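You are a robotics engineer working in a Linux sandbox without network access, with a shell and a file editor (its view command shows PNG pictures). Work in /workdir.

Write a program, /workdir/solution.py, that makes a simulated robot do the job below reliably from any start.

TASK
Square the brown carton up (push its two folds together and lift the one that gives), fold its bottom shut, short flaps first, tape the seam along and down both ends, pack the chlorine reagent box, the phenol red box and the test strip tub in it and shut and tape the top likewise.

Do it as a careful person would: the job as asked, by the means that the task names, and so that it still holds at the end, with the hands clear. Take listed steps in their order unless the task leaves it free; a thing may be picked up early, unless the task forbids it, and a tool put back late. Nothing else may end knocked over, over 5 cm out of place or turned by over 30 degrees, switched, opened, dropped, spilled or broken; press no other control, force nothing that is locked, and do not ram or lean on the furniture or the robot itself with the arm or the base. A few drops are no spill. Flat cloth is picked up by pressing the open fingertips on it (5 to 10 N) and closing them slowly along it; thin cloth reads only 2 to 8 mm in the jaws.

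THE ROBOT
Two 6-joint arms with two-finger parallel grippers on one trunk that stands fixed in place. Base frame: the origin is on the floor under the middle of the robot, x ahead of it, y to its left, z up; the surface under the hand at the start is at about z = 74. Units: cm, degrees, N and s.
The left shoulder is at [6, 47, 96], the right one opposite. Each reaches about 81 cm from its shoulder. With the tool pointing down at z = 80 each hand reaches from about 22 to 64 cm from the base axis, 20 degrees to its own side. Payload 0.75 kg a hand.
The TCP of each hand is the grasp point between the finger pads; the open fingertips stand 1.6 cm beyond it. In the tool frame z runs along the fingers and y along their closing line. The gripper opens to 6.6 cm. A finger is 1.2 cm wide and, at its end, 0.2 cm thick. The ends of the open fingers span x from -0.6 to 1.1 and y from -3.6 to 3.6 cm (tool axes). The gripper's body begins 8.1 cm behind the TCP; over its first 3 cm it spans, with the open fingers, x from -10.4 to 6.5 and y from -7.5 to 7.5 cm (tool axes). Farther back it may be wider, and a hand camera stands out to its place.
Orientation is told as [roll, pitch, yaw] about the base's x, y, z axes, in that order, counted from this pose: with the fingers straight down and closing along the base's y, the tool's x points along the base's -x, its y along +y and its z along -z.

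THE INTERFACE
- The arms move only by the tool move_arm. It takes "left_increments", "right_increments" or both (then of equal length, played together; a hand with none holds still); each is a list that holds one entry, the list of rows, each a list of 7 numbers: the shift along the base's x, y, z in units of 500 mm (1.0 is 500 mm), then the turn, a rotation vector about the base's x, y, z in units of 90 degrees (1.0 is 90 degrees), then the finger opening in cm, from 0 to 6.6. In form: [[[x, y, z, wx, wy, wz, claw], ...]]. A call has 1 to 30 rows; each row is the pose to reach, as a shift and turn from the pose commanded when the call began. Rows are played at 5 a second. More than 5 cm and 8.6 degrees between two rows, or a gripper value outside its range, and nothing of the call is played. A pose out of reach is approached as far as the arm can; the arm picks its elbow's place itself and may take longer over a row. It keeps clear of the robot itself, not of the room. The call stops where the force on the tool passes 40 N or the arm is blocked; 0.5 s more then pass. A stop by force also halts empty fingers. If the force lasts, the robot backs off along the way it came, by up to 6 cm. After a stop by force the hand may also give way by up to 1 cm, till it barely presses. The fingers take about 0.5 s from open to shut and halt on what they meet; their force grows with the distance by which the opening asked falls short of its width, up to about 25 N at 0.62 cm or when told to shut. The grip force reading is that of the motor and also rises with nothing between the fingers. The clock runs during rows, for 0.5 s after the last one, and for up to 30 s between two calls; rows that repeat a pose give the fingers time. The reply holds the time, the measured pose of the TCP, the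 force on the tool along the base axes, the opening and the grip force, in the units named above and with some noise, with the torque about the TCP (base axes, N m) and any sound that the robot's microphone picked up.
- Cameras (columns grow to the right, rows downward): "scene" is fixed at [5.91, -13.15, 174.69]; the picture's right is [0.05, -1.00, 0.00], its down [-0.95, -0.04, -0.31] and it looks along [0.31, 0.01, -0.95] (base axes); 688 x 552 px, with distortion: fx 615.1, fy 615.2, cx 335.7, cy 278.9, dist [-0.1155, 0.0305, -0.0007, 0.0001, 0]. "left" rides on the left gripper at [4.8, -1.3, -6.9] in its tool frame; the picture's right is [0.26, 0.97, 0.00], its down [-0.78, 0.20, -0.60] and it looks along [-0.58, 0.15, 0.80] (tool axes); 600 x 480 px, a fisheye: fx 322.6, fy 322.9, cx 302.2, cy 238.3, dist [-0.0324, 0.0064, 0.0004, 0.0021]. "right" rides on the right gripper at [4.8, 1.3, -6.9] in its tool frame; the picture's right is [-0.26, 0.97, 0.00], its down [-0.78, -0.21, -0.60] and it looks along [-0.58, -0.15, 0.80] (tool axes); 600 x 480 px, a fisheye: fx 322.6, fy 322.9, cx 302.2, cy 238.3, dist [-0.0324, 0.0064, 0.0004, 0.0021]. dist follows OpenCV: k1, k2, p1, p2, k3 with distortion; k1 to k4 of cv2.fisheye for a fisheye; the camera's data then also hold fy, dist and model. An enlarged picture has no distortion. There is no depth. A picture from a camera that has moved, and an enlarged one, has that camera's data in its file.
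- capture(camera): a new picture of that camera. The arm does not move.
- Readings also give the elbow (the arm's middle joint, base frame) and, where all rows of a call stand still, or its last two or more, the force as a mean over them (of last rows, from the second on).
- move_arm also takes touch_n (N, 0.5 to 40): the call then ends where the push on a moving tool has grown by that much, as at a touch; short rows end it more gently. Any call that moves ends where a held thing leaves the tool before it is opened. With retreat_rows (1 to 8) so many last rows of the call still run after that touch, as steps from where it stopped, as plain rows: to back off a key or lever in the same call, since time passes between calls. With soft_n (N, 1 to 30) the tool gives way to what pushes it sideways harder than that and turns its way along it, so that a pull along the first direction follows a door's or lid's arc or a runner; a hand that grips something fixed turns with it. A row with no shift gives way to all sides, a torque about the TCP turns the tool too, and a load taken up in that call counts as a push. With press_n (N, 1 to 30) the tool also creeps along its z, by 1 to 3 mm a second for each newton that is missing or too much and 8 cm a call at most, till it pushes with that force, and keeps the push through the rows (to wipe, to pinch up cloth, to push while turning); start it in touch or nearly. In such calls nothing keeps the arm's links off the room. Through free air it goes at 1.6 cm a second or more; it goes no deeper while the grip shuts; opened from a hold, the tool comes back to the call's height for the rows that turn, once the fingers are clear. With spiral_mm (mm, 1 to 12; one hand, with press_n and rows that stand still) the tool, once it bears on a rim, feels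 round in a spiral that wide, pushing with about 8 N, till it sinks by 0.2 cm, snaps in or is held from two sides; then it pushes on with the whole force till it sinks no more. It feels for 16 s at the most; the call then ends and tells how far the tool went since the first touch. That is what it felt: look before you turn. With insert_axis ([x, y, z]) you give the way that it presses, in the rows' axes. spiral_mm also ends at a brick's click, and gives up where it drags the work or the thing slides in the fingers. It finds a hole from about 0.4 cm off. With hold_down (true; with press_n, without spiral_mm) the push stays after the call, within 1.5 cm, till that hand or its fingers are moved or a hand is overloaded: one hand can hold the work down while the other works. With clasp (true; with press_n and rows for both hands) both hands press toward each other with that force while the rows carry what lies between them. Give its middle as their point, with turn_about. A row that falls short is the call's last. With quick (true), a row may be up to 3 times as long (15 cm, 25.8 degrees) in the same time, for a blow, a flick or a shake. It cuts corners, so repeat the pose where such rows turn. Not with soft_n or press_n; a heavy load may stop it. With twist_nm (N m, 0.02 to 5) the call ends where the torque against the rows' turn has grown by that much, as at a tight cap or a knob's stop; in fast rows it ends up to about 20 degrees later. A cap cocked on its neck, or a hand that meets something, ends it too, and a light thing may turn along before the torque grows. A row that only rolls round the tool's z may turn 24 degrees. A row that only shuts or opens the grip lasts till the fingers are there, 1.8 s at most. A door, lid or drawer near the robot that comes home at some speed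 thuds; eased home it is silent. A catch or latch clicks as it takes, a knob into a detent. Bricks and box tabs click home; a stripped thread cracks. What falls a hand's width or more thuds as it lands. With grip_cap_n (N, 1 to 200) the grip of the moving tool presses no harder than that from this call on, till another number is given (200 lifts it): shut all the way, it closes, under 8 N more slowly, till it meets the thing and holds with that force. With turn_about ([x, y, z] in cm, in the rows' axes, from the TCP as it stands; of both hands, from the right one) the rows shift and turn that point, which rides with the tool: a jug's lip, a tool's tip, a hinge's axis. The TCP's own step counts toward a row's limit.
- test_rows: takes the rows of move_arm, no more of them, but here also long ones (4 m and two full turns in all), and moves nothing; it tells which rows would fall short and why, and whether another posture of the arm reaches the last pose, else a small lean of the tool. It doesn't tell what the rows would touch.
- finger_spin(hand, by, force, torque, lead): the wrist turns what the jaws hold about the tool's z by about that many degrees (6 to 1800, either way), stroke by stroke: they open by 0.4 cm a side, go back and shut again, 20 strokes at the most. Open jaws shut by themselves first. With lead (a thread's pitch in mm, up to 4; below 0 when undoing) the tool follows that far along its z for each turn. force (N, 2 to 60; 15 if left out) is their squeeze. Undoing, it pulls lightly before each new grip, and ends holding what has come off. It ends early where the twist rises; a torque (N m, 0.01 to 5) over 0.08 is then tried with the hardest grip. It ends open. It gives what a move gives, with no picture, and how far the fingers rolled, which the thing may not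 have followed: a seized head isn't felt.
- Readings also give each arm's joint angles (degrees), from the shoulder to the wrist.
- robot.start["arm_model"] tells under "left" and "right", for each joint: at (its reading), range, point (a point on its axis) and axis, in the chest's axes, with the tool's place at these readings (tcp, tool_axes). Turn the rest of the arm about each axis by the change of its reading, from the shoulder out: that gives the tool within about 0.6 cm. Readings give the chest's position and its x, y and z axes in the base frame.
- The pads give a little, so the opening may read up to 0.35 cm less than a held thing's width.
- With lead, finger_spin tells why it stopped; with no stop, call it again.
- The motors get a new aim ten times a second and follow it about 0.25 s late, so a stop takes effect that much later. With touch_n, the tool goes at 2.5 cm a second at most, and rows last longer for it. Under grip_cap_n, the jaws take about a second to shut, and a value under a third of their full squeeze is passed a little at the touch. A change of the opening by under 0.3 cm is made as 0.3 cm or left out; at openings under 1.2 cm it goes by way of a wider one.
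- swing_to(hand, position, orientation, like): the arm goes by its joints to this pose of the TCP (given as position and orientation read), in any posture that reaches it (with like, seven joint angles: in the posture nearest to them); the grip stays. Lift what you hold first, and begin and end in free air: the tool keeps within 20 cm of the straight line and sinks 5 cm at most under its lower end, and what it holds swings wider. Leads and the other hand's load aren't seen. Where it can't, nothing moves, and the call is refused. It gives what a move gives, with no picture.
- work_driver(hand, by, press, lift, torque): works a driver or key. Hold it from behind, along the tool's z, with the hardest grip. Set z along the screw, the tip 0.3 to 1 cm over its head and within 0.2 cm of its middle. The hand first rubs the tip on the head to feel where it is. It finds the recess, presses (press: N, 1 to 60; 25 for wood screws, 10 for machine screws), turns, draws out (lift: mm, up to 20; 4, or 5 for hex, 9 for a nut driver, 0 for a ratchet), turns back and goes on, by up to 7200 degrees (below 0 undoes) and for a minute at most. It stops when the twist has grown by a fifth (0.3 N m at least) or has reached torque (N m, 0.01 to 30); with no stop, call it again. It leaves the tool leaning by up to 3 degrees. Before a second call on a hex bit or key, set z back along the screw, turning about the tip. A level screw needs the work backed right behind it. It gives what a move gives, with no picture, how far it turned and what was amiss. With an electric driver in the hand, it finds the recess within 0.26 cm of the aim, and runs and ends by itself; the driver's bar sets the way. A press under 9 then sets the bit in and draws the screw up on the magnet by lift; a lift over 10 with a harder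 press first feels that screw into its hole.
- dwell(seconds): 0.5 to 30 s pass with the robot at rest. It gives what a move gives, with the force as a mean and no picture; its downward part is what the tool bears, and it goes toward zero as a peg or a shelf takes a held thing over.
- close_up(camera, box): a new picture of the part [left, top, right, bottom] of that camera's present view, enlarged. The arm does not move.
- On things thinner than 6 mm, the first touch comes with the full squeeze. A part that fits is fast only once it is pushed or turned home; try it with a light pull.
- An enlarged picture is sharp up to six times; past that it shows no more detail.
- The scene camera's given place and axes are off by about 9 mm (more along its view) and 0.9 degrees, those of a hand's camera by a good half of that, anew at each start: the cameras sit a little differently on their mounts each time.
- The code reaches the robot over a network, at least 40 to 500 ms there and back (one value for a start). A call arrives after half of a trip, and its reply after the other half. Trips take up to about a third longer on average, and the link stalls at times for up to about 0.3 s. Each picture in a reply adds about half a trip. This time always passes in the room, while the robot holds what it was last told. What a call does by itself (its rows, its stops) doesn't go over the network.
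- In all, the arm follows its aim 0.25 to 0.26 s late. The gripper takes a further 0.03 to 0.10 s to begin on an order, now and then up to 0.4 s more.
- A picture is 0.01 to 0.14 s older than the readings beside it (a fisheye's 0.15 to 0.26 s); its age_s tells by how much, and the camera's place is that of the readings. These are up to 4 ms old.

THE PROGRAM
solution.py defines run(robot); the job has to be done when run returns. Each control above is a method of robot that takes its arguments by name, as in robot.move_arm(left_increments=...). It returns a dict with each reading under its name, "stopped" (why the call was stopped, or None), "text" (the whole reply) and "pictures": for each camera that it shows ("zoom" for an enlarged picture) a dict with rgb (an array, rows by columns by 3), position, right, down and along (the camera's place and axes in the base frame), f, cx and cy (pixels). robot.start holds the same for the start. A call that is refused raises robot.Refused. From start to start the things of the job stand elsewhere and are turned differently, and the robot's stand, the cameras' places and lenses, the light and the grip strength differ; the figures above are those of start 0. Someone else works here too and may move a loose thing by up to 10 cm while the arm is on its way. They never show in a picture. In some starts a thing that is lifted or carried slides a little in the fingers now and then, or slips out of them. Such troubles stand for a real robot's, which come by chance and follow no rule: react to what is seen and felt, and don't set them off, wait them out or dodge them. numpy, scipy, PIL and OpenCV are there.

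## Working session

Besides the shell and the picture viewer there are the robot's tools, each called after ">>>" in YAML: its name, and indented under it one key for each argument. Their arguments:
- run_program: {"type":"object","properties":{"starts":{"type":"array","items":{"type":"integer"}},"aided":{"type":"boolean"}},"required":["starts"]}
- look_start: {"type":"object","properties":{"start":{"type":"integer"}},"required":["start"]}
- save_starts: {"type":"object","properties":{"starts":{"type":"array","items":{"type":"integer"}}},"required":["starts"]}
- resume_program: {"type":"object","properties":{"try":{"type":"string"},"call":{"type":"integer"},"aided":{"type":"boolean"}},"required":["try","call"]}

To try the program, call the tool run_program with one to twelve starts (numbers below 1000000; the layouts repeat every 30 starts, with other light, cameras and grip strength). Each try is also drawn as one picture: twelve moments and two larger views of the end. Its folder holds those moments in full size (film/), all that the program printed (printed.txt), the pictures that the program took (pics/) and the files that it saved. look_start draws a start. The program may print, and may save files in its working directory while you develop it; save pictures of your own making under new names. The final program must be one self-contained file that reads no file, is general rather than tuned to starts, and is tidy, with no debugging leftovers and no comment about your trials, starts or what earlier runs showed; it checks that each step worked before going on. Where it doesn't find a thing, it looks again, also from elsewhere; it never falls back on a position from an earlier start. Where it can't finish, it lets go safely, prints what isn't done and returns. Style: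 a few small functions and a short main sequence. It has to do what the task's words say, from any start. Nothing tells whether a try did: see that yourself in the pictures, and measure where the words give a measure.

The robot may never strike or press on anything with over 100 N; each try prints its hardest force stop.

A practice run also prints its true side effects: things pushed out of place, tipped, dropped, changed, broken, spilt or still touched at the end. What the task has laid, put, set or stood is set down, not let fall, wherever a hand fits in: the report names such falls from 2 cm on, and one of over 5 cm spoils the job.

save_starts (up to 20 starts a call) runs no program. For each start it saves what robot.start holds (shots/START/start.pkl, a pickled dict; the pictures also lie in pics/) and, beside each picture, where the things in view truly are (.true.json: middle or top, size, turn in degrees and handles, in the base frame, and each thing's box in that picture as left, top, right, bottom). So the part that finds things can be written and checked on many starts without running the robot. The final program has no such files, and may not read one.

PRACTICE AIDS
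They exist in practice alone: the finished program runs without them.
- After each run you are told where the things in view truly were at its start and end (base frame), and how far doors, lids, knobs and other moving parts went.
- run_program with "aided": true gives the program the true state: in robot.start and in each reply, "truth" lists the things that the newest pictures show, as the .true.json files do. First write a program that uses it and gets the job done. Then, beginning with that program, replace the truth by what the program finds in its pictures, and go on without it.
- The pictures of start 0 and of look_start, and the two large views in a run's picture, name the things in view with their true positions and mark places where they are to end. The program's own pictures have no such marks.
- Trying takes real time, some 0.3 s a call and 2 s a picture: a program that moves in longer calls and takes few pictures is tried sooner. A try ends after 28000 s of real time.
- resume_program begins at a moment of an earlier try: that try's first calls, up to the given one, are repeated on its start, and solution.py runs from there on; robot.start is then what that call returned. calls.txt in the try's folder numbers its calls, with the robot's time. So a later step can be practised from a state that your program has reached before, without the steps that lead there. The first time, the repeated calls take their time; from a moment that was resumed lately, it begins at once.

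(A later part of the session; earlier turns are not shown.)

```bash
cd /workdir && cat see.py
```

```text
# ---------------------------------------------------------------- pictures

CARD, MAGENTA, ORANGE, TEAL, BLUE = (37, 0.075), (-12, 0.08), (33, 0.09), (185, 0.09), (-144, 0.09)  # hue, strength
CORNERS = np.array(list(product((0, 1), repeat=3)), float)
EDGES = np.array([[i, j] for i in range(8) for j in range(i) if np.abs(CORNERS[i] - CORNERS[j]).sum() == 1])
GRID = np.stack(np.meshgrid(np.arange(14, 72, 0.5), np.arange(-85, 50, 0.5), TABLE), -1)[:, :, 0]
SLIVER = 3.5  # stripes of a silhouette that are narrower than so many pixels do not show

# shape(x) gives a thing's blocks for x = (x, y, yaw, ...); the last `blanks` of them hide its tints.
Model = namedtuple("Model", "shape tints blanks")


def sample(image, pixels):
    """The image's values at an array of pixels (rows x columns x 2)."""
    pixels = pixels.astype(np.float32)
    return cv2.remap(image, pixels[..., 0], pixels[..., 1], cv2.INTER_LINEAR, borderMode=cv2.BORDER_CONSTANT)


def edge_points(blocks):
    ends = blocks[:, EDGES]
    return ends[:, :, :1] + (ends[:, :, 1:] - ends[:, :, :1]) * np.linspace(0, 1, 13)[:, None]


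def silhouette(model, pixels, size):
    mask = np.zeros(size, np.uint8)
    for i, one in enumerate(pixels):
        hull = cv2.convexHull((np.clip(one.reshape(-1, 2), -3000, 3000) * 16).astype(np.int32))
        cv2.fillConvexPoly(mask, hull, 255 * (i < len(pixels) - model.blanks), shift=4)
    return mask


class View:
    """A picture of a hand's camera, and where that sat."""

    def __init__(self, picture, arm):
        self.lens, self.arm, self.q = picture, arm, arm.q
        p, R = arm.forward(self.q)
        self.at = R.T @ (picture["position"] - p)
        self.axes = R.T @ np.column_stack([picture["right"], picture["down"], picture["along"]])
        self.colours = self.balanced(cv2.GaussianBlur(picture["rgb"].astype(np.float32), (0, 0), 0.8))
        self.chroma = self.colours / (self.colours.sum(-1, keepdims=True) + 0.2) @ np.column_stack(
            [unit([2, -1, -1]), unit([0, 1, -1])]).astype(np.float32)
        dark = (self.colours.max(-1) < np.clip(0.5 - 3 * norm(self.chroma), 0.21, 0.33)).astype(np.uint8)
        self.hidden = cv2.dilate(cv2.erode(dark, np.ones((9, 9))), np.ones((15, 15))) > 0
        self.scores = {}

    @property
    def pose(self):
        errors = self.arm.errors
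        return within(self.arm.pose_at(self.q), self.at + errors[:3], turn(errors[3:6]) @ self.axes)

    def project(self, points):
        (p, R), lens, k = self.pose, self.lens, self.lens["dist"]
        x, y, z = np.moveaxis((points - p) @ R, -1, 0)
        r = np.hypot(x, y) + 1e-9
        t = np.minimum(np.arctan2(r, z), 1.5)
        t = t * (1 + k[0] * t ** 2 + k[1] * t ** 4 + k[2] * t ** 6 + k[3] * t ** 8)
        return np.stack([lens["f"] * x / r * t + lens["cx"], lens["fy"] * y / r * t + lens["cy"]], -1)

    def shows(self, pixels):
        return ((pixels >= 3) & (pixels < vec(*self.lens["rgb"].shape[1::-1]) - 4)).all(-1)

    def balanced(self, rgb):
        """Colours as shares of those of the bare table."""
        pixels = self.project(GRID[40:226, 14:88])
        seen = sample(rgb, pixels)[self.shows(pixels)]
        seen = seen[seen.max(1) < 250]
        if len(seen) < 20:
            seen = rgb.reshape(-1, 3)
        self.arm.whites.append(np.median(seen[seen.min(1) >= 0.6 * np.percentile(seen.min(1), 90)], axis=0))
        return rgb / np.median(self.arm.whites[:15], axis=0).astype(np.float32)

    def score(self, tints):
        """Above 0 where the picture has one of these tints, and not a number on the dark robot."""
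        if tints not in self.scores:
            parts = [(self.chroma @ vec(cos(hue), sin(hue)) - strength, self.chroma @ vec(-sin(hue), cos(hue)))
                     for hue, strength in tints]
            score = np.max([along - 2 * np.maximum(np.abs(across) - 0.03, 0) for along, across in parts], axis=0)
            score = cv2.morphologyEx(score.astype(np.float32), cv2.MORPH_CLOSE, np.ones((3, 3)))
            self.scores[tints] = np.where(self.hidden, np.nan, score).astype(np.float32)
        return self.scores[tints]

    def ignore(self, thing):
        """Treat the part of the picture that a thing takes up as hidden."""
        mask = silhouette(thing.model, self.project(edge_points(thing.model.shape(thing.x))), self.hidden.shape)
        self.hidden, self.scores = self.hidden | (cv2.dilate(mask, np.ones((13, 13))) > 0), {}

    def agreement(self, model, points):
        """The tinted area in a silhouette, less the rest of it and what is tinted around it, in square cm."""
        pixels = self.project(points)
        scale = self.lens["f"] / norm(points.mean((0, 1, 2)) - self.pose[0])
        margin = int(scale) + 1
        low = np.maximum(pixels.min((0, 1, 2)).astype(int) - margin, 0)
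        high = np.maximum(pixels.max((0, 1, 2)).astype(int) + margin, 0)
        tinted = np.sign(self.score(model.tints)[low[1]:high[1], low[0]:high[0]])
        if not tinted.size:
            return 0
        mask = silhouette(model, pixels - low, tinted.shape)
        around = cv2.dilate(mask, np.ones((2 * margin, 2 * margin))) > mask
        return (np.nansum(tinted[mask > 0]) - np.sum(tinted[around] > 0)) / scale ** 2

    def match(self, model, points, reach):
        """Of the outline's points: index, normal, way along it to the tint's border, and weight."""
        pixels = self.project(points)
        mask, along = silhouette(model, pixels, self.hidden.shape), np.gradient(pixels, axis=2)
        along[:, :, [0, -1]] = 0
        along, pixels = along.reshape(-1, 2), pixels.reshape(-1, 2)
        normals = along[:, ::-1] * (1, -1) / (norm(along)[:, None] + 1e-9)
        slack = np.hypot(0.7, 30 / norm(points - self.pose[0]).reshape(-1, 1))  # pixels a step: more from near
        sides, wide = (sample(mask, pixels[:, None] + way[:, None] * vec(-1, 1)[:, None]) / 255 @ (1, -1)
                       for way in (normals * 1.5, normals * slack * SLIVER))
        normals *= np.sign(sides)[:, None]
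        steps = np.arange(-reach - 2.5, reach + 3)
        lines = pixels[:, None] + (normals * slack)[:, None] * steps[:, None]
        profile = np.where(self.shows(lines), sample(self.score(model.tints), lines), np.nan)
        seen = (sides * wide > 0.75) & np.isfinite(profile[:, reach + 1:reach + 5]).all(1)
        profile, steps = np.clip(profile[seen], -0.12, 0.15), steps[2:-3] + 0.5
        drop = np.nan_to_num(profile[:, :-3] - profile[:, 3:])
        before, here, after = drop[:, :-2], drop[:, 1:-1], drop[:, 2:]
        border = (here > np.maximum(before, after)) & (here > 0.04) & (profile[:, :-5] > 0)
        ways = np.where(border, steps + (after - before) / np.maximum(4 * here - 2 * (before + after), 1e-6), 1e3)
        way = ways[np.arange(len(ways)), (border * here / (1 + (steps / reach) ** 2)).argmax(1)]
        return np.flatnonzero(seen), (normals / slack)[seen], way, np.minimum(norm(along / slack)[seen] / 5, 1)


def fit(views, model, guess, spread, reaches=(12, 8, 5, 3, 3)):
    """The x near the guess whose outline suits the views best, and the share of it that they bear out."""
    x = np.array(guess, float)
    for reach in reaches:
        points = edge_points(model.shape(x))
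        matches = [view.match(model, points, reach) for view in views]

        def outline(x):
            points = edge_points(model.shape(x)).reshape(-1, 3)
            return np.concatenate([(view.project(points[index]) * normals).sum(1)
                                   for view, (index, normals, *_) in zip(views, matches)])

        here = outline(x)
        slopes = np.column_stack([(outline(x + step) - here) * 100 for step in np.diag(spread) / 100])
        ways, worth = (np.concatenate([match[k] for match in matches]) for k in (2, 3))
        step = np.zeros(len(x))
        for _ in range(6):
            weighted = slopes.T * worth / (1 + ((slopes @ step - ways) / (reach / 3)) ** 2) ** 2 / reach ** 2 * 4
            step = np.linalg.solve(weighted @ slopes + np.eye(len(x)), weighted @ ways - (x - guess) / spread)
        x = x + step * spread
    return x, worth @ (np.abs(ways) < 2.5) / (worth.sum() + 5)


def climb(views, model, x, steps):
    """Go by ever finer steps to the best agreement. Gives it and its x."""
    def agreement(x):
        points = edge_points(model.shape(x))[:, :, ::4]
        return sum(view.agreement(model, points) for view in views)

    best, moves = agreement(x), np.diag(steps)
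    for scale in (1, 0.5, 0.25):
        for _ in range(10):
            last = best
            for move in np.vstack([moves, -moves]) * scale:
                value = agreement(x + move)
                if value > best:
                    x, best = x + move, value
            if best == last:
                break
    return best, x


def patches(view, tints, height, area):
    """The middles of the tinted patches at this height over the table that have about this area."""
    pixels = view.project(GRID + Z * height)
    tinted = (sample(view.score(tints), pixels) > 0) & view.shows(pixels)
    _, _, stats, middles = cv2.connectedComponentsWithStats(tinted.astype(np.uint8))
    sizes = stats[1:, cv2.CC_STAT_AREA] / 4 / area
    return [GRID[0, 0, :2] + middles[1 + i] / 2 for i in np.argsort(np.abs(np.log(sizes)))[:6] if 0.25 < sizes[i] < 5]


# ---------------------------------------------------------------- shapes

LENGTH, WIDTH, FLAP, CARD_THICKNESS = 22.35, 15.35, 7.5, 0.35  # of the carton, between the middles of its walls


def block(origin, a, b, c):
    """The corners of a block, from one of them and its three edges."""
    return origin + CORNERS @ np.array([a, b, c])


def box(low, high):
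    return block(vec(*low), *np.diag(vec(*high) - low))


def drum(x, y, radius, low, high):
    """An upright cylinder, as blocks that cross."""
    bar = box((-radius, -radius * 0.2, low), (radius, radius * 0.2, high))
    return [point((vec(x, y, 0), rot(Z, angle)), bar) for angle in np.arange(0, 180, 22.5)]


def rigid(blocks, *tints, blanks=0):
    return Model(lambda x: point(on_table(*x[:3]), blocks), tints, blanks)


def lying_shape(x):
    """The carton on its front wall, its bottom towards -x and its end walls raised by the angle x[3]."""
    rise = vec(0, -cos(x[3]), abs(sin(x[3]))) * 15.17
    left, right = vec(0, 11.13, 0.175), vec(0, -10.95 - rise[2] / 75, 0.175)
    lift, blocks = Z * CARD_THICKNESS * cos(x[3]), []
    for start, way, hinge in ((left, right - left, 5.1), (left + lift, rise, 4.75),
                              (left + lift + rise, right - left, 5.1), (right, rise, 4.75)):
        across, inset = np.cross(unit(way), X) * CARD_THICKNESS, unit(way) * 0.4
        blocks.append(block(start - across / 2 - X * 5.05, X * 10.1, way, across))
        blocks += [block(start - across / 2 + end * hinge + inset, end * (FLAP + 0.05), way - 2 * inset, across)
                   for end in (X, -X)]
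    return point(on_table(*x[:3]), blocks)


def standing(hinge):
    """The carton upright, its seam along y; x[3:] are the angles of its corners, short flaps and long flaps."""
    def shape(x):
        blocks = [box((-7.75, -11.25, hinge - 10.1), (7.75, 11.25, hinge)), box((-7.8, -10.7, 0), (7.8, 10.7, hinge)),
                  box((-7.2, -11.3, 0.4), (7.2, 11.3, hinge))]
        for out, angle in zip((Y, -Y, X, -X), x[4:]):
            short, along = abs(out[1]), np.cross(Z, out)
            half, span = (LENGTH / 2, WIDTH / 2 - 0.4) if short else (WIDTH / 2, LENGTH / 2 - 0.4)
            way, across = Z * cos(angle) - out * sin(angle), (out * cos(angle) + Z * sin(angle)) * CARD_THICKNESS
            start = out * half + Z * (hinge - 0.4 * short) - along * span - across / 2
            blocks.append(block(start, way * FLAP, along * 2 * span, across))
        return point(on_table(*x[:3]), blocks @ np.array([(sin(x[3]), -cos(x[3]), 0), Y, Z]))
    return Model(shape, (CARD,), 0)


def packet(length, width, height, tint):
    """A box whose top is white but for a stripe."""
    return rigid([box((-length / 2, -width / 2, 0), (length / 2, width / 2, height)),
                  box((-length / 2, -width / 2, height), (length / 2, 0.08 * width, height))], tint, blanks=1)


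class Thing:
    """Something on the table: x is where it was last seen, and spread how far off that may be."""

    proof = 0.6  # the share of its outline that the pictures must bear out
    bounds = (14, -85), (72, 50)  # of the part of the table where it may be

    def __init__(self, name, model, middle, area, yaws, angles=()):
        self.name, self.model, self.middle, self.area, self.yaws = name, model, vec(*middle), area, yaws
        self.x, self.spread = vec(0, 0, 0, *angles), vec(1.5, 1.5, 8, *[12] * len(angles))

    @property
    def pose(self):
        return on_table(*self.x[:3])

    def at(self, local, axes):
        return within(self.pose, local, axes)

    def clears(self, place, room):
        """Whether it keeps out of the rectangle that reaches so far to either side of a place."""
        outline = self.model.shape(self.x)[..., :2].reshape(-1, 2)
        return ((outline.min(0) > place + room) | (outline.max(0) < place - room)).any()

    def stayed(self, views):
        x, support = fit(views, self.model, self.x, np.r_[self.spread[:3], np.ones(len(self.x) - 3)])
        return support > 0.35 and norm(x[:2] - self.x[:2]) < 1.4

    def guesses(self, views, steps):
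        """The poses all over the table that agree best with the views, the best first."""
        places = [place for view in views for place in patches(view, self.model.tints, self.middle[2], self.area)]
        places = [place for i, place in enumerate(places) if all(norm(place - other) > 2 for other in places[:i])
                  and (np.clip(place, *self.bounds) == place).all()]
        starts = [vec(*(place - (rot(Z, yaw) @ self.middle)[:2]), yaw, *self.x[3:])
                  for place, yaw in product(places, self.x[2] + vec(*self.yaws))]
        peaks = [climb(views, self.model, x, steps) for x in [self.x, *starts]]
        return [x for _, x in sorted(peaks, key=lambda peak: -peak[0])[:3]]

    def find(self, views, afresh=False):
        """Look for it where it was, then all over the table. Gives how far it has moved."""
        fits = [fit(views, self.model, self.x, self.spread) if views else (self.x, 0)]
        if views and (afresh or fits[0][1] < self.proof + 0.08):
            fits += [fit(views, self.model, guess, self.spread) for guess in self.guesses(views, self.spread)]
        x, support = max(fits, key=lambda result: result[1])
        if support < self.proof:
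            raise Trouble(f"the {self.name} is not to be seen")
        moved, self.x = norm(x[:2] - self.x[:2]), x
        return moved


class Carton(Thing):
    """The carton. While it lies, it has no hinge height."""

    def __init__(self):
        super().__init__("carton", Model(lying_shape, (CARD,), 0), (0, -7.5, 1), 900, (-30, 0, 30), [2])
        self.hinge, self.filled_before = None, {}

    def stands(self, x, y, yaw, hinge):
        """Take it to stand here, with the hinges of its upright flaps at this height over the table."""
        super().__init__("carton", standing(hinge), (0, 0, hinge), 700, (-30, 0, 30), [88, 0, 0, 0, 0])
        self.x[:3], self.hinge = (x, y, yaw), hinge

    def facing(self, local, axes):
        """A pose from the middle of its hinges' plane, with y towards its left wall."""
        return within(raised(on_table(*self.x[:2], wrap(self.x[2], 90)), self.hinge), local, axes)


class Item(Thing):
    """Something to pack. Without a length it is round."""

    proof, bounds, squeeze = 0.45, ((18, -32), (64, 50)), 10

    def __init__(self, name, tint, width, height, length=None):
        self.round, self.width, self.height, self.length = not length, width, height, length or width
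        self.nape = min(height, 4)  # the height at which it is held for packing
        if self.round:
            self.proof = 0.35  # it may have toppled
            super().__init__(name, rigid(drum(0, 0, width / 2, 0, height), tint), (0, 0, height / 2), 28, [0])
        else:
            model = packet(length, width, height, tint)
            super().__init__(name, model, (0, 0.5, height - 0.5), 0.6 * length * width, range(0, 360, 30))

    def stowed(self):
        return min(norm(self.x[:2] - slot) for slot in SLOTS) < 2 and (self.round or abs(wrap(self.x[2], 180)) < 15)


def contents():
    return [Item("chlorine reagent box", MAGENTA, 4.8, 3.4, 9.5), Item("phenol red box", ORANGE, 4.4, 3.0, 7.5),
            Item("test strip tub", TEAL, 4.85, 4.5)]


class Gun(Thing):
    """The tape gun. It lies on its plate, its nose towards x."""

    width, squeeze = 2.2, 200
    home = None  # the pose that it has to be brought back to

    def __init__(self):
        handle, hub = box((-14.7, -2.75, 1.45), (-1.95, -0.75, 4.25)), drum(3.97, 0.9, 3.5, 5.35, 5.45)
        super().__init__("tape gun", rigid([handle, *hub], BLUE), (3.97, 0.9, 5.4), 40, (-30, 0, 30))
```

```bash
cd /workdir && sed -n 1,400p job.py
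```

```text
# ---------------------------------------------------------------- common moves

WORK = vec(40, -2, 84)
SHUT_TIP, LOWER_TIP = vec(0.2, 0, 1.6), vec(0.2, -3.4, 1.6)
BODY = box((-10.4, -7.5, -14), (6.5, 7.5, -8.1))  # of the gripper, in the tool's frame


def leaning(arm, angle):
    """The fingers down, closing along y and leaning towards the other arm."""
    return rot(X, -arm.side * angle) @ DOWN


def fits(arm, pose):
    """Whether the TCP can take this pose with the gripper clear of the table, the robot's base and the shoulder."""
    x, y, z = point(pose, BODY).T
    apart = np.hypot(x - arm.shoulder[0], y - arm.shoulder[1])
    return arm.reaches(pose) and ((z > TABLE + 2) & ((x > 19.5) | (z > 84.2)) & (apart > 15)).all()


def aimed(arm, target, axes, distance):
    """The pose from which a hand's camera sees a target clear of the fingers."""
    sight = axes @ unit([-0.25, 0.08 * arm.side, 1])
    return target - sight * distance - axes @ vec(4.8, -1.3 * arm.side, -6.9), axes


def set_hand(arm, opening, tip=ZERO):
    arm.grip, arm.tip = opening, tip


def rise(rig, *arms, height=103):
    """Take the hands straight up, as far as they reach."""
    routes = {}
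    for arm in arms:
        poses = [raised(arm.aim, lift) for lift in np.arange(0, height - arm.aim[0][2], 1)]
        routes[arm] = [arm.aim, *filter(arm.reaches, poses)][-1:]
    rig.move(routes, push=dict.fromkeys(arms, ZERO))


def withdraw(rig, *arms):
    """Take empty hands up and to the places from where they watch the work."""
    rise(rig, *arms)
    for arm in arms:
        set_hand(arm, OPEN)
    rig.swing({arm: aimed(arm, WORK, leaning(arm, 48), 46) for arm in arms}, hold=2)
    for arm in arms:
        arm.resync()


def watch(rig, thing):
    withdraw(rig, *rig.arms)
    thing.find(rig.look(*rig.arms))


def check_stayed(rig, thing, *arms):
    if not thing.stayed(rig.look(*arms)):
        raise Trouble(f"the {thing.name} was moved")


def hover(rig, thing, goals, height):
    """Bring the tips over their goals, make sure that the thing is still there, and lower them nearly."""
    rig.swing({arm: raised(goal, height) for arm, goal in goals.items()}, hold=2)
    check_stayed(rig, thing, *rig.free)
    rig.move({arm: [raised(goal, 1.5)] for arm, goal in goals.items()}, hold=1)
    rig.settle(*goals)


def survey(rig, arm, place, leans, known=(), distance=38):
    """Pictures of a place on the table with the hand leaning forward and inward, the known things left out."""
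    views = []
    for forward, inward in leans:
        pose = aimed(arm, vec(*place, TABLE), rot(Y, -forward) @ leaning(arm, inward), distance)
        if fits(arm, pose):
            rig.swing({arm: pose}, hold=2)
            views += rig.look(arm)
    for view, other in product(views, known):
        view.ignore(other)
    return views


def search(rig, arm, thing, places, known=()):
    """Look for a thing from one place after another, and then at it from all sides."""
    leans = [(0, 25), (0, 55), (35, 10), (0, -5)]
    for lean, place in product(leans, [thing.x[:2]] * int(thing.x[:2].any()) + places):
        with suppress(Trouble):
            thing.find(survey(rig, arm, place, [lean], known))
            return thing.find(survey(rig, arm, thing.x[:2], leans, known), afresh=True)
    raise Trouble(f"the {thing.name} is nowhere to be seen")


# ---------------------------------------------------------------- getting ready

ARM_ERRORS = vec(*[0.35] * 6, 0.6, 0.6, 0.6, 2, 2, 2, 0.5, 0.5, 0.5)
FLAT_STEPS = vec(2, 2, 8, 0)
SIGHTS = [(0, 0, -110), (-20, 60, -110), (20, 60, -110), (35, 60, -110), (20, 30, -55), (-20, 60, -55),
          (0, 60, 55), (-20, 30, 55), (0, 0, 55), (-20, 60, 110), (20, 30, 110), (35, 30, 110)]
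SLOTS = vec((27, 16), (27, 26), (56, 26), (27, 18), (27, 24), (56, 28), (56, 24), (27, 21))  # clear of the work
ITEM_AREA = [(42, 16), (34, 24), (50, 4), (50, 28), (34, 2)]


def park(rig, *arms):
    for arm in arms:
        set_hand(arm, OPEN)
    rig.swing({arm: (vec(30, 52 * arm.side, 104), leaning(arm, 20)) for arm in arms}, hold=2)


def calibrate(rig, carton):
    """Learn where the cameras and the joints' zeros truly are from pictures of the flat carton."""
    park(rig, *rig.arms)
    views = [view for y in (-30, -18, -6) for view in survey(rig, rig.right, (36, y), [(0, 25)], distance=46)]
    carton.x = carton.guesses(views, FLAT_STEPS)[0]
    park(rig, rig.right)
    middle, views = point(carton.pose, carton.middle), []
    for arm in rig.arms:
        for forward, inward, roll in SIGHTS:
            axes = rot(Y, -forward) @ leaning(arm, inward) @ rot(Z, roll * arm.side)
            poses = [aimed(arm, middle, axes, distance) for distance in (30, 38, 46, 56)]
            for pose in [pose for pose in poses if pose[0][0] > 26 and pose[0][2] > 89 and fits(arm, pose)][:1]:
                rig.swing({arm: pose}, hold=2)
                views += rig.look(arm)
        park(rig, arm)

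    def shape(x):
        rig.left.errors, rig.right.errors = np.split(x[3:], 2)
        return lying_shape([*x[:3], 2])

    for twist in (0, 20, -20, 40, -40):
        _, guess = climb(views, carton.model, vec(*carton.x[:2], carton.x[2] + twist, 2), FLAT_STEPS)
        x, support = fit(views, Model(shape, (CARD,), 0), np.r_[guess[:3], np.zeros(30)],
                         np.r_[5, 5, 8, ARM_ERRORS, ARM_ERRORS], (50, 40, 30, 30, 20, 20, 12, 12, 8, 5, 3, 3))
        shape(x if support > 0.7 else 0 * x)
        if support > 0.7:
            carton.x = vec(*x[:3], 2)
            return
    raise Trouble("the pictures of the carton do not agree")


def reach_for(rig, arm, item, hold):
    """Bring the open fingers round an item; hold is the TCP's pose in the item's frame."""
    set_hand(arm, OPEN)
    rig.swing({arm: backed(item.at(*hold), 12)}, hold=2)
    if item.find(rig.look(arm)) > 2:
        raise Trouble(f"the {item.name} was moved")
    rig.go(arm, backed(item.at(*hold), 5), hold=1)
    rig.settle(arm)
    rig.go(arm, item.at(*hold), speed=1.5, hold=1)


def grip(rig, arm, item):
    rig.clench(arm, 0, item.squeeze)
    check_held(arm, item)


def has(arm, item):
    return arm.grip == 0 and abs(arm.width - item.width) < 0.8


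def check_held(arm, item):
    if not has(arm, item):
        raise Trouble(f"the {item.name} is not in the hand")


@contextmanager
def holding(rig, arm, item, hold):
    """Pick an item up for some work. Where that fails, put it back."""
    reach_for(rig, arm, item, hold)
    grip(rig, arm, item)
    try:
        yield
    except Trouble:
        if has(arm, item):
            rise(rig, arm)
            rig.swing({arm: raised(item.at(*hold), 16)}, speed=3)
            put(rig, arm, item, hold, item.pose)
        raise


def put(rig, arm, item, hold, place):
    """Lower the item in the hand onto its place and let go."""
    pose = within(place, *hold)
    rig.go(arm, raised(pose, 2), hold=1)
    rig.settle(arm)
    check_held(arm, item)
    rig.go(arm, pose, speed=1, hold=1)
    rig.clench(arm, min(OPEN, item.width + 1.6))
    item.x = vec(*place[0][:2], heading(place[1][:, 0]))


def ways_to_move(arm, item, spots, things):
    """The grips, most upright first, that take an item to one of the free spots, and its pose there."""
    outward, room = unit((item.pose[0] - arm.shoulder) * (1, 1, 0)), vec(item.length / 2 + 1, 4.6)
    free = [spot for spot in spots if all(thing.clears(spot, room) for thing in things if thing is not item)]
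    if item.round:
        item.x[2] = heading(outward)
    yaws = arm.side * vec(-30, -60, -90) if item.round else (0, 180)
    for tilt, flip, spot, yaw in product(range(0, 56, 5), (0, 180), free, yaws):
        lean = rot(np.cross(outward, Z) @ item.pose[1], tilt)
        hold, place = (Z * (item.height - 0.4), lean @ rot(Z, flip) @ DOWN), on_table(*spot, yaw)
        ends = item.at(*hold), within(place, *hold)
        if abs(arm.solve(ends[1])[5]) < 120 and all(
                fits(arm, pose) and arm.reaches(raised(pose, 6), backed(pose, 12)) for pose in ends):
            yield arm, item, hold, place


def clear_table(rig, carton, items):
    """Set the items aside, each in a slot and lengthwise. What the left hand cannot reach, the right one passes."""
    for item in items:
        search(rig, rig.left, item, ITEM_AREA, [carton])
    for _ in range(7):
        loose, things = [item for item in items if not item.stowed()], [carton, *items]
        if not loose:
            return
        ways = chain(*[ways_to_move(rig.left, item, SLOTS, things) for item in loose],
                     *[ways_to_move(rig.right, item, item.x[:2] + vec((-8, 8), (-3, 9), (-11, 3)), things)
                       for item in loose])
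        for arm, item, hold, place in islice(ways, 1):
            park(rig, rig.left if arm is rig.right else rig.right)
            with holding(rig, arm, item, hold):
                rig.shift(arm, Z * 6)
                rig.swing({arm: raised(within(place, *hold), 6)}, speed=3)
                put(rig, arm, item, hold, place)
            set_hand(arm, OPEN)
            rig.go(arm, backed(arm.aim, 12), hold=2)
            item.find(rig.look(arm))
    raise Trouble("the items cannot be set aside")


def slide(rig, carton, spots, stations):
    """Press fingertips on these spots of the flat carton and lead it through the stations."""
    for arm in spots:
        set_hand(arm, 0, SHUT_TIP)
    hover(rig, carton, {arm: carton.at((*spot, 0.8), DOWN) for arm, spot in spots.items()}, 8)
    for arm in spots:
        rig.bear(arm, -Z * 6, 3)
    rig.move({arm: [within(on_table(*x), (*spot, arm.aim[0][2] - TABLE), DOWN) for x in stations]
              for arm, spot in spots.items()}, speed=1.2, hold=2)


def drag(rig, carton):
    """Slide the flat carton to where both hands can work on it. At first only the right one may reach it."""
    goal = vec(44.2, -1, -2)
    for _ in range(6):
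        watch(rig, carton)
        x = carton.x[:3]
        if (np.abs(goal - x) < (1.1, 2, 5)).all():
            return
        end = goal + np.clip(goal - x, (-0.3, -0.8, -2), (0.3, 0.8, 2))  # the fingers trail
        stations = (end[0], min(x[1], end[1]), end[2]), end
        if rig.left.reaches(*[within(on_table(*place), (-4, 9, 11), DOWN) for place in (x, *stations)]):
            slide(rig, carton, {rig.left: (-4, 9), rig.right: (0, -14)}, stations)
        else:
            slide(rig, carton, {rig.right: (0, -6.5)}, [x + Y * max(3, -6 - x[1])])
    raise Trouble("the carton does not slide into place")


# ---------------------------------------------------------------- squaring up

def loosen(rig, carton):
    """Pin the lower layer and lift the right fold, so that the carton no longer lies dead flat."""
    left, right = rig.arms
    for arm in rig.arms:
        set_hand(arm, OPEN, LOWER_TIP)
    hover(rig, carton, {left: carton.at((-13.8, 4, 0), rot(Y, -35) @ rot(Z, -90) @ DOWN),
                        right: carton.at((-8.5, -28, 0), leaning(right, 42))}, 10)
    across, along, _ = carton.pose[1].T
    for arm in rig.arms:
        rig.bear(arm, -Z * 3, 3)
        rig.shift(arm, Z * (0.6 if arm is left else 0.2), push=ZERO, hold=1)
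        rig.settle(arm)
    rig.shift(left, across * 2, speed=0.5, hold=1)
    rig.bear(left, -Z * 6, 2)
    rig.shift(right, along * 3.5, speed=0.7, hold=1)
    start, axes = right.aim
    arc = [(start + (along * (1 - cos(angle)) + Z * sin(angle)) * 15, axes) for angle in (0, 10, 20, 30)]
    rig.go(right, *arc, speed=1, hold=10)
    rig.go(right, *arc[::-1], (start - along * 4.5 + Z * 0.3, axes), speed=1.5)
    rig.shift(left, Z * 1.2 - across * 0.6, Z * 6 - across, push=ZERO)


def stop_left_fold(rig, carton, ready):
    """Set the left fingers against the left fold, and bring the right ones to the pose that is given."""
    set_hand(rig.left, 0, SHUT_TIP)
    hover(rig, carton, {rig.left: carton.at((0, 13, 0), leaning(rig.left, 45)), rig.right: raised(ready, -1.5)}, 8)
    rig.bear(rig.left, -Z * 3, 3)
    rig.shift(rig.left, Z * 0.35, push=ZERO)
    rig.shift(rig.left, carton.pose[1] @ (0, -1.3, 0), speed=0.5)
    rig.shift(rig.left, -Z * 0.35, push=-Z * 3)


def clear_left_fold(rig, carton):
    rig.shift(rig.left, carton.pose[1] @ (0, 2, 3), carton.pose[1] @ (0, 12, 14), push=ZERO)


def push_folds(rig, carton):
    """Push the two folds together, and lift the right one as it gives."""
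    def finger(angle, out=0):
        place = vec(0, -9.7 - out - 15.2 * cos(angle), max(0.9, 15.2 * sin(angle) - 1.2))
        return carton.at(place, DOWN)

    set_hand(rig.right, 0, SHUT_TIP)
    stop_left_fold(rig, carton, finger(carton.x[3], 3))
    rig.go(rig.right, *map(finger, np.linspace(carton.x[3], 80, 12)), speed=0.8, hold=1)
    rig.wait(4)
    rig.go(rig.right, *[finger(angle, out) for angle, out in ((70, 0.5), (55, 1.5), (45, 3), (45, 8))], speed=1.5)
    clear_left_fold(rig, carton)
    carton.x[3] = 45


def overbend(rig, carton, farthest):
    """Take the right fold between the fingers and lead it past square, for it springs back."""
    def corner(angle, radius):
        place = vec(0, -10.5 - radius * cos(angle), 0.35 + radius * sin(angle))
        return carton.at(place, leaning(right, 90 - max(42, angle / 2 + 5)))

    right, first = rig.right, min(carton.x[3], 88)
    set_hand(right, 2.4)
    stop_left_fold(rig, carton, backed(corner(first, 15.6), 4))
    rig.go(right, *[corner(angle, 15.4) for angle in np.linspace(first, 88, 7)], corner(88, 15), speed=1)
    clear_left_fold(rig, carton)
    rig.go(right, *[corner(angle, 15.2) for angle in np.linspace(95, farthest, 6)], speed=1, hold=1)
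    rig.wait(5)
    rig.go(right, *[corner(angle, 15.8) for angle in np.linspace(farthest, 85, 6)], speed=1.5)
    rig.go(right, backed(right.aim, 5))
    carton.x[3] = 88


def square(rig, carton):
    farthest = 128
    for _ in range(9):
        watch(rig, carton)
        carton.x[3] = abs(carton.x[3])
        if carton.x[3] > 76:
            return
        if carton.x[3] < 5.5:
            drag(rig, carton)
            loosen(rig, carton)
        elif carton.x[3] < 28:
            push_folds(rig, carton)
        else:
            overbend(rig, carton, farthest)
            farthest = min(farthest + 5, 135)
    raise Trouble("the carton does not stay square")


# ---------------------------------------------------------------- turning the carton

ON_FLAPS, ON_BOTTOM = 17.7, 10.5  # the heights of the upper hinges
ACROSS, ALONG, TURNED = vec(39, 0, 0), vec(36.5, -7, 80), vec(37, -2, -90)  # the places where it is worked on


def clasping(arm, angle, dip):
    """The fingers towards the other hand, rolled about y. At a great dip their slippery shells would touch first."""
    return rot(X, arm.side * dip) @ rot(Y, angle) @ np.column_stack([-Z, X * arm.side, -Y * arm.side])


def clasp(rig, carton, hand, station, force):
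    """Press the carton between both hands; hand(arm, *station, out) is a hand's pose so far out from it."""
    rig.swing({arm: raised(hand(arm, *station, 9), 10) for arm in rig.arms})
    hover(rig, carton, {arm: hand(arm, *station, 9) for arm in rig.arms}, 1.5)
    rig.both(hand, [(*station, 3), (*station, 0.8)], speed=1.5)
    rig.both(hand, [station], push={arm: -Y * arm.side * force for arm in rig.arms}, hold=2)


def unclasp(rig, hand, station):
    rig.both(hand, [(*station, 1)], push=dict.fromkeys(rig.arms, ZERO))
    rig.both(hand, [(*station, 5)], speed=1.5)


def roll(rig, carton, half, force, start, end):
    """Clasp the carton between the fingertips of both hands, lift it, roll it about y and set it down.

    start and end hold the point between the hands, the yaw, the roll and the dip of the fingers.
    """
    def hand(arm, x, y, z, yaw, angle, dip, out=0):
        return within((vec(x, y, z), rot(Z, yaw)), Y * arm.side * (half + out), clasping(arm, angle, dip))

    def check_clasp():
        if (rig.right.error - rig.left.error)[1] > force / 7:
            raise Trouble("the carton is not between the hands")

    clasp(rig, carton, hand, start, force)
    check_clasp()
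    aloft = np.linspace(start, end, 13)
    aloft[:, 2] = TABLE + 19.5
    rig.both(hand, aloft[:1], speed=0.8)
    check_clasp()
    rig.both(hand, aloft[1:], speed=1.5)
    check_clasp()
    rig.both(hand, [end], speed=0.8, hold=2)
    unclasp(rig, hand, end)


def true_up(rig, carton):
    """Clasp the end walls between the open fingertips and twist them square, for a skewed carton jams its flaps."""
    def hand(arm, x, y, yaw, angle, out=0):
        axes = rot(Z, angle - 90) @ clasping(arm, 180, 5)
        return within(on_table(x, y, yaw), (0, arm.side * (11.35 + out), ON_FLAPS - 4.5), axes)

    beyond = 0
```

```bash
cd /workdir && sed -n 400,760p job.py; cat main.py
```

```text
    beyond = 0
    for _ in range(4):
        watch(rig, carton)
        start, lack = carton.x[:4], 90 - carton.x[3]
        if abs(lack) < 3:
            return
        beyond += np.clip(lack, -6, 6)
        for arm in rig.arms:
            set_hand(arm, OPEN, SHUT_TIP)
        clasp(rig, carton, hand, start, 5)
        rig.both(hand, [(*ACROSS, 90 + beyond)], speed=0.4, hold=1)
        rig.wait(15)
        rig.both(hand, [(*ACROSS, 90)], speed=0.4, hold=1)
        unclasp(rig, hand, (*ACROSS, 90))
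        carton.x[:4] = *ACROSS, 90
    raise Trouble("the carton does not stay square")


def stand(rig, carton):
    """Stand the lying carton on its top flaps. The open right fingers keep it from swinging and from folding up."""
    if not carton.hinge:
        watch(rig, carton)
        set_hand(rig.left, 0, SHUT_TIP)
        set_hand(rig.right, OPEN, SHUT_TIP)
        start = (*point(carton.pose, (0, 0.1 - 4.5 * cos(carton.x[3]), 9.3)), carton.x[2], 90, 6)
        roll(rig, carton, 11.35, 7, start, (ACROSS[0] + 1.45, ACROSS[1], TABLE + 12.55, 0, 180, 5))
        carton.stands(*ACROSS, ON_FLAPS)
    true_up(rig, carton)


def turn_over(rig, carton):
    """Stand the carton on its taped bottom."""
    watch(rig, carton)
    for arm in rig.arms:
        set_hand(arm, 0, SHUT_TIP)
    start = (*carton.x[:2], TABLE + 11.4, wrap(carton.x[2], 90), 180, 5)
    roll(rig, carton, 7.85, 8, start, (*TURNED[:2], TABLE + 6.7, 0, 0, 8))
    carton.stands(*TURNED, ON_BOTTOM)


def ways_to_swivel(rig, carton, stations):
    """For each hand and long flap, the hand's poses at as many of the stations as it reaches."""
    for arm, side in product(rig.arms[::1 if stations[3, 2] < -5 else -1], (-1, 1)):
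        hold = vec(side * WIDTH / 2, 0, carton.hinge + FLAP - 1.7), leaning(arm, 12) @ rot(Z, -90 * arm.side)
        way = [within(on_table(*x), *hold) for x in stations]
        yield arm, list(takewhile(lambda pose: arm.reaches(pose, raised(pose, 5.5)), way))


def swivel(rig, carton, goal):
    """Take the carton by a long flap and bring it round to the goal."""
    for _ in range(5):
        watch(rig, carton)
        if (np.abs(carton.x[:3] - goal) < (1.2, 1.5, 4)).all():
            return
        stations = np.linspace(carton.x[:3], goal, 7)
        arm, way = max(ways_to_swivel(rig, carton, stations), key=lambda choice: len(choice[1]))
        if not way:
            break
        set_hand(arm, 5)
        hover(rig, carton, {arm: way[0]}, 5.5)
        rig.go(arm, way[0], speed=1.5)
        rig.clench(arm, 0, 15)
        rig.go(arm, *[raised(pose, 0.6) for pose in way], way[-1], speed=1.5, hold=2)
        rig.clench(arm, 5)
        carton.x[:3] = stations[len(way) - 1]
    raise Trouble("the carton does not turn into place")


# ---------------------------------------------------------------- folding

def fold_short_flaps(rig, carton):
    """Bend both short flaps far down into the carton and hold them there, so that they come to rest level."""
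    def finger(arm, inward, height):
        axes = leaning(arm, 5) @ rot(Z, -45 * arm.side)
        return carton.facing((0, arm.side * (LENGTH / 2 - inward), height - 0.4), axes)

    for _ in range(3):
        swivel(rig, carton, ACROSS)
        if min(carton.x[4:6]) > 55:
            return
        for arm in rig.arms:
            set_hand(arm, 0, SHUT_TIP)
        hover(rig, carton, {arm: finger(arm, -2.5, 4) for arm in rig.arms}, 10)
        arc = [(4 * sin(angle), 4 * cos(angle)) for angle in range(-30, 121, 15)]
        rig.both(finger, [*arc, (2.6, -3.8), (2.2, -4.4)], speed=1, hold=1)
        rig.wait(25)
        rig.both(finger, [(3.5, -3), (3, 4), (0, 10)], speed=1.5)
        carton.x[4:6] = 88
    raise Trouble("the short flaps do not stay down")


def fold_long_flaps(rig, carton):
    """Bend the long flaps down one after the other, each against the other hand, and hold them there."""
    def finger(arm, *places):
        inward, height = places[arm is rig.left]
        return carton.facing((0, arm.side * (7.85 - inward), 0.2 + height), leaning(arm, 45))

    arc = [(0.3, 4.6), (1.5, 4.5), (3, 4.3), (4.3, 3.8), (5, 2.8), (5, 1.5), (4.7, 0.2)]
    brace = [0.3, 1, 1.7, 2, 1.7, 1, 0.3]
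    swivel(rig, carton, ALONG)
    for _ in range(3):
        if min(carton.x[6:]) > 30:
            return
        for arm in rig.arms:
            set_hand(arm, OPEN, vec(0.2, -3.3 * arm.side, 1.6))
        start = (-2.5, 4.6), (-2.5, 3)
        hover(rig, carton, {arm: finger(arm, *start) for arm in rig.arms}, 10)
        rig.both(finger, [start, *[(place, (more, 3)) for place, more in zip(arc, brace)],
                          *[((4.7 + more, 0.2), place) for place, more in zip(arc, brace)]], speed=0.7, hold=1)
        rig.wait(25)
        rig.both(finger, [(place, place) for place in ((3.5, 2), (2, 5), (-4, 9))], speed=1.5)
        carton.x[6:] = 48
        watch(rig, carton)
    raise Trouble("the long flaps do not stay down")


# ---------------------------------------------------------------- taping

GUN_AREA = [(40, -52), (46, -62), (34, -42)]
GRASP, ROLLER = vec(-5, -1.75, 2.4), vec(13.75, -4.65, 3)  # in the gun's frame
UPRIGHT = np.column_stack([-Z, X, -Y])  # the gun's axes at work
FLIPPED = rot(Z, 180) @ DOWN  # the hand's axes on the gun, its camera towards the nose
CARRY = vec(38, -50, 101)
# The gun pivots between the pads. The hand's pitch to it when the handle rests on the gripper, and at work:
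RESTING, WORKING = 50, 42
CREEP = 4  # how far that pitch grows when the roller is pressed on the far wall
HOLDING = 17  # the force with which the left hand holds the carton down
ROLLER_TIP = (ROLLER - GRASP) @ rot(Y, -WORKING) @ FLIPPED


def roller(carton, place, lean, pitch=WORKING):
    """The pose of the right hand's tip that puts the gun's roller at this place of the carton."""
    axes = rot(Y, -pitch) @ FLIPPED
    return within(carton.facing(place, rot(Y, -lean) @ UPRIGHT), GRASP - ROLLER + axes @ ROLLER_TIP, axes)


def carried(arm, pose):
    """The pose at the carrying place for which the wrist is turned as for this one."""
    return CARRY, rot(Z, heading(CARRY - arm.shoulder) - heading(pose[0] - arm.shoulder)) @ pose[1]


def take_gun(rig, gun):
    """Take the gun by the front of its handle, at a height that is felt from the table."""
    arm = rig.right
    search(rig, arm, gun, GUN_AREA)
    set_hand(arm, OPEN)
    holds = [(GRASP - X * 1.5, rot(Z, twist) @ FLIPPED) for twist in (0, 4, -4, 8, -8, 12, -12)]
    reach_for(rig, arm, gun, max(holds, key=lambda hold: abs(arm.solve(gun.at(*hold))[5]) < 168))
    rig.bear(arm, -Z * 3, 3)
    rig.shift(arm, Z * 0.9, gun.pose[1][:, 0] * 2.5, push=ZERO, speed=1.5, hold=1)
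    rig.settle(arm)
    grip(rig, arm, gun)
    gun.home = gun.home or arm.pose
    arm.load, arm.load_at = Z * 4.4, vec(5, -2.5, 4)


def over_home(home, ahead, height, lean=0):
    """The hand's pose ahead of the one in which the gun lies on the table and above it, leaning back."""
    return within(home, (ahead, 0, -height), rot(Y, lean))


def lift_gun(rig, gun):
    arm, start = rig.right, rig.right.aim
    rig.go(arm, over_home(start, 1, 6), over_home(start, 2, 20, 20), speed=1.5)
    rig.swing({arm: carried(arm, start)}, speed=2.5)
    check_held(arm, gun)


def return_gun(rig, gun):
    """Lay the gun down where it was taken. Its nose comes down first."""
    arm = rig.right
    rise(rig, *rig.arms, height=98)
    arm.tip = ZERO
    rig.swing({arm: (CARRY, DOWN)}, speed=2.5)
    rig.swing({arm: carried(arm, gun.home)}, speed=2.5)
    rig.swing({arm: over_home(gun.home, 1, 18, 20)}, speed=2.5)
    rig.go(arm, over_home(gun.home, 2, 10, 20), over_home(gun.home, 0, 5, 10), speed=0.8)
    arm.load = ZERO
    rig.go(arm, over_home(gun.home, -1.5, 1.5), over_home(gun.home, -1.5, 0), speed=0.8, hold=2)
    check_held(arm, gun)
    rig.clench(arm, OPEN)
    gun.home = None
    rig.go(arm, backed(arm.aim, 12), hold=2)


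def hold_shut(rig, carton):
    """Press the long flaps down at the near end, a finger of the left hand on each."""
    def fingers(height):
        return carton.facing((-8, 0, height), rot(Y, -20) @ rot(Z, 180) @ DOWN)

    arm = rig.left
    set_hand(arm, OPEN, SHUT_TIP)
    hover(rig, carton, {arm: fingers(5)}, 3)
    for arm.grip, height in ((OPEN, 4), (5.6, 3), (4.8, 1.8), (4.8, 0.8)):
        rig.go(arm, fingers(height), speed=0.6)
    rig.bear(arm, -Z * HOLDING, 3)
    carton.x[6:] = 90


def set_gun(rig, carton):
    """With the gun's plate against the carton's side, turn the hand to its working pitch."""
    arm = rig.right
    rig.swing({arm: (CARRY, DOWN)}, speed=2.5)
    set_hand(arm, 0, ROLLER_TIP)
    rig.swing({arm: roller(carton, (1, -20, -1), 5, RESTING + 8)}, speed=2.5)
    rig.go(arm, roller(carton, (1, -12, -3), 5, RESTING), speed=2, hold=1)
    rig.settle(arm)
    rig.clench(arm, 0, 10)
    rig.go(arm, roller(carton, (1, -10.6, -3), 5, WORKING - CREEP), speed=1, hold=2)
    rig.clench(arm, 0)
    rig.go(arm, roller(carton, (3, -13, -3), 5), roller(carton, (14.5, -13, -4), 9),
           roller(carton, (14.5, 0, -5), 9), speed=1.5, hold=1)
    rig.settle(arm)


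def tape_end(rig, carton, end, start, finish):
    """Roll tape over the far (1) or the near (-1) end wall; start and finish are the roller's height and lean."""
    def wall(off, height, lean):
        return roller(carton, (end * (12.7 + off), 0, height), lean)

    (left, right), out = rig.arms, carton.facing(ZERO, np.eye(3))[1][:, 0] * end
    for force in (7.5, 8.5, 9):
        rips, depth = rig.rips, force * (0.28 if end > 0 else 0.1)  # the gun gives in the fingers
        rig.go(right, wall(1, *start), speed=1, hold=1)
        rig.move({right: [wall(-depth, *start)], left: [left.aim]},
                 push={right: -out * force, left: out * 3 - Z * HOLDING}, speed=0.5, hold=2)
        rig.go(right, wall(-depth, *finish), speed=0.4, hold=1)
        rig.move({right: [wall(0.3, *finish)], left: [left.aim]}, push={right: ZERO, left: -Z * HOLDING}, speed=0.5)
        if rig.rips > rips:
            return
    raise Trouble("the tape does not stick to the end wall")


def tape_seam(rig, carton):
    """Roll the tape on along the seam, the left hand making way. Gives the roller's height there."""
    def seam(along, height, lean=11):
        return roller(carton, (along, 0, height), lean)

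    def finger(*place):
        return carton.facing(place, leaning(left, 45) @ rot(Z, 135))

    (left, right), rips = rig.arms, rig.rips
    rig.go(right, seam(12.8, 2.6, 9), seam(11.6, 3.7), seam(9.2, 3.7), speed=0.6, hold=1)
    rig.bear(right, -Z * 8, 4)
    top = right.aim[0][2] - TABLE - carton.hinge
    rig.go(right, seam(1, top), speed=0.4, hold=1)
    rig.go(left, raised(left.aim, 3), finger(-8, 12, 5), push=ZERO)
    rig.go(right, seam(-10.8, top), speed=0.4, hold=1)
    if rig.rips < rips + 5:
        raise Trouble("the tape does not stick to the seam")
    left.grip = 0
    rig.go(left, finger(5, 12, 5), finger(5, 3.5, 3), finger(5, 3.5, 1), speed=2)
    rig.bear(left, -Z * HOLDING, 3)
    rig.go(right, seam(-11, top + 0.6), push=ZERO, speed=0.5)
    rig.go(right, seam(-11.5, top + 0.8, 50), seam(-13.3, top, 55), speed=1.2)
    return top


def lay_strip(rig, carton, gun):
    """Lay one strip up the far end, along the seam and down the near end."""
    left, right = rig.arms
    lift_gun(rig, gun)
    hold_shut(rig, carton)
    set_gun(rig, carton)
    check_held(right, gun)
    tape_end(rig, carton, 1, (-5, -2), (0, 5))
    top = tape_seam(rig, carton)
    tape_end(rig, carton, -1, (top - 3.7, 57), (top - 6.6, 57))
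    rig.go(right, roller(carton, (-14.5, 0, 0), 50), roller(carton, (-14.5, 0, 4), 45),
           roller(carton, (-8, -18, 6), 15), speed=2)
    rig.shift(left, Z * 4, Y * 10 + Z * 3, push=ZERO)


def tape(rig, carton, gun):
    watch(rig, carton)
    take_gun(rig, gun)
    try:
        lay_strip(rig, carton, gun)
    finally:
        if has(rig.right, gun):
            return_gun(rig, gun)
        rig.right.load = ZERO
    if gun.home:
        raise Trouble("the tape gun is not back in its place")
    watch(rig, carton)
    if min(carton.x[6:]) < 80:
        raise Trouble("the tape does not hold the flaps down")


# ---------------------------------------------------------------- packing

FLOOR = 0.75  # of the carton, over the table
SLANT = rot(Y, -26) @ DOWN  # at this lean the gripper fits between the long flaps


def filled(rig, carton):
    """Look into the carton. Gives the area, in square cm, that is bluer than its brown floor."""
    arm = rig.left
    rig.swing({arm: aimed(arm, vec(*carton.x[:2] - (1, 0), TABLE + 4), rot(Y, 10) @ leaning(arm, 12), 27)}, hold=2)
    view, = rig.look(arm)
    floor = np.stack(np.meshgrid(np.arange(-7, 7, 0.5), np.arange(-10.5, 10.5, 0.5), 2), -1)[:, :, 0]
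    blue = sample(view.colours[..., 2], view.project(point(carton.pose, floor)))
    return np.sum(blue > 2 * np.median(blue) + 0.08) / 4


def lower_in(rig, carton, item, stations):
    """Lower the item in the hand into the carton at the first of these places along it, and go on to the others.

    The gripper is nearly as long as the carton, so the item in the hand has to shove another to the end.
    """
    def inside(along, height, across=2.5):
        return carton.facing((along, -across, FLOOR + height - carton.hinge), rot(Z, -90) @ SLANT)

    arm = rig.left
    rig.shift(arm, Z * 23)
    rig.swing({arm: inside(0, 26, 3.3)}, speed=3, hold=2)
    check_held(arm, item)
    check_stayed(rig, carton, rig.right)
    rig.settle(arm)
    rig.go(arm, inside(0, 9.5, 3.3), inside(stations[0], 8.5), speed=1.5, hold=1)
    rig.settle(arm)
    rig.go(arm, *[inside(along, 5) for along in stations], inside(stations[-1], max(item.nape + 0.3, 3.7)),
           speed=0.8, hold=2)
    rig.clench(arm, item.width + 1)
    rig.go(arm, inside(stations[-1], 7), inside(0, 9.5, 3.3), inside(0, 21, 3.3), speed=2)


def pack(rig, carton, items, stations):
    """Pack the first of these items."""
    item = items[0]
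    for _ in range(3):
        swivel(rig, carton, TURNED)
        area = filled(rig, carton)
        if area > carton.filled_before.setdefault(item.name, area) + 8:
            return
        clear_table(rig, carton, items)
        item.x[2] *= not item.round
        withdraw(rig, rig.right)
        spot = vec(max(0, item.length / 2 - 3.2), 0, item.nape)
        holds = [(rot(Z, flip) @ spot, rot(Z, flip) @ SLANT) for flip in (0, 180)]
        with holding(rig, rig.left, item, min(holds, key=lambda hold: abs(backed(item.at(*hold), 10)[0][0] - 41))):
            lower_in(rig, carton, item, stations)
    raise Trouble(f"the {item.name} is not in the carton")


def work(rig, carton, items, gun):
    return [("find the carton", calibrate, carton),
            ("set the items aside", clear_table, carton, items),
            ("slide the carton into place", drag, carton),
            ("square the carton up", square, carton),
            ("stand the carton bottom up", stand, carton),
            ("fold the short bottom flaps", fold_short_flaps, carton),
            ("fold the long bottom flaps", fold_long_flaps, carton),
            ("tape the bottom", tape, carton, gun),
            ("turn the carton over", turn_over, carton),
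            ("pack the chlorine reagent box", pack, carton, items, [-3]),
            ("pack the phenol red box", pack, carton, items[1:], [3, -3.4, 3.3]),
            ("pack the test strip tub", pack, carton, items[2:], [-2.4, -1.9]),
            ("fold the short top flaps", fold_short_flaps, carton),
            ("fold the long top flaps", fold_long_flaps, carton),
            ("tape the top", tape, carton, gun)]


def recover(rig):
    """Let go and get clear."""
    for arm in rig.arms:
        with suppress(Trouble):
            rig.clench(arm, OPEN)
            rig.go(arm, backed(arm.aim, 2.5), push=ZERO)
    with suppress(Trouble):
        withdraw(rig, *rig.arms)


def attempt(rig, step, *things):
    """Do a step, and begin it anew where it fails."""
    for remaining in (3, 2, 1, 0):
        try:
            return step(rig, *things)
        except Trouble:
            recover(rig)
            if not remaining:
                raise


def run(robot):
    rig = Rig(robot)
    steps = work(rig, Carton(), contents(), Gun())
    for i, (_, step, *things) in enumerate(steps):
        try:
            attempt(rig, step, *things)
        except (Trouble, robot.Refused) as trouble:
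            print(f"Stopped, because {trouble}. Not done:", "; ".join(name for name, *_ in steps[i:]))
            return
```

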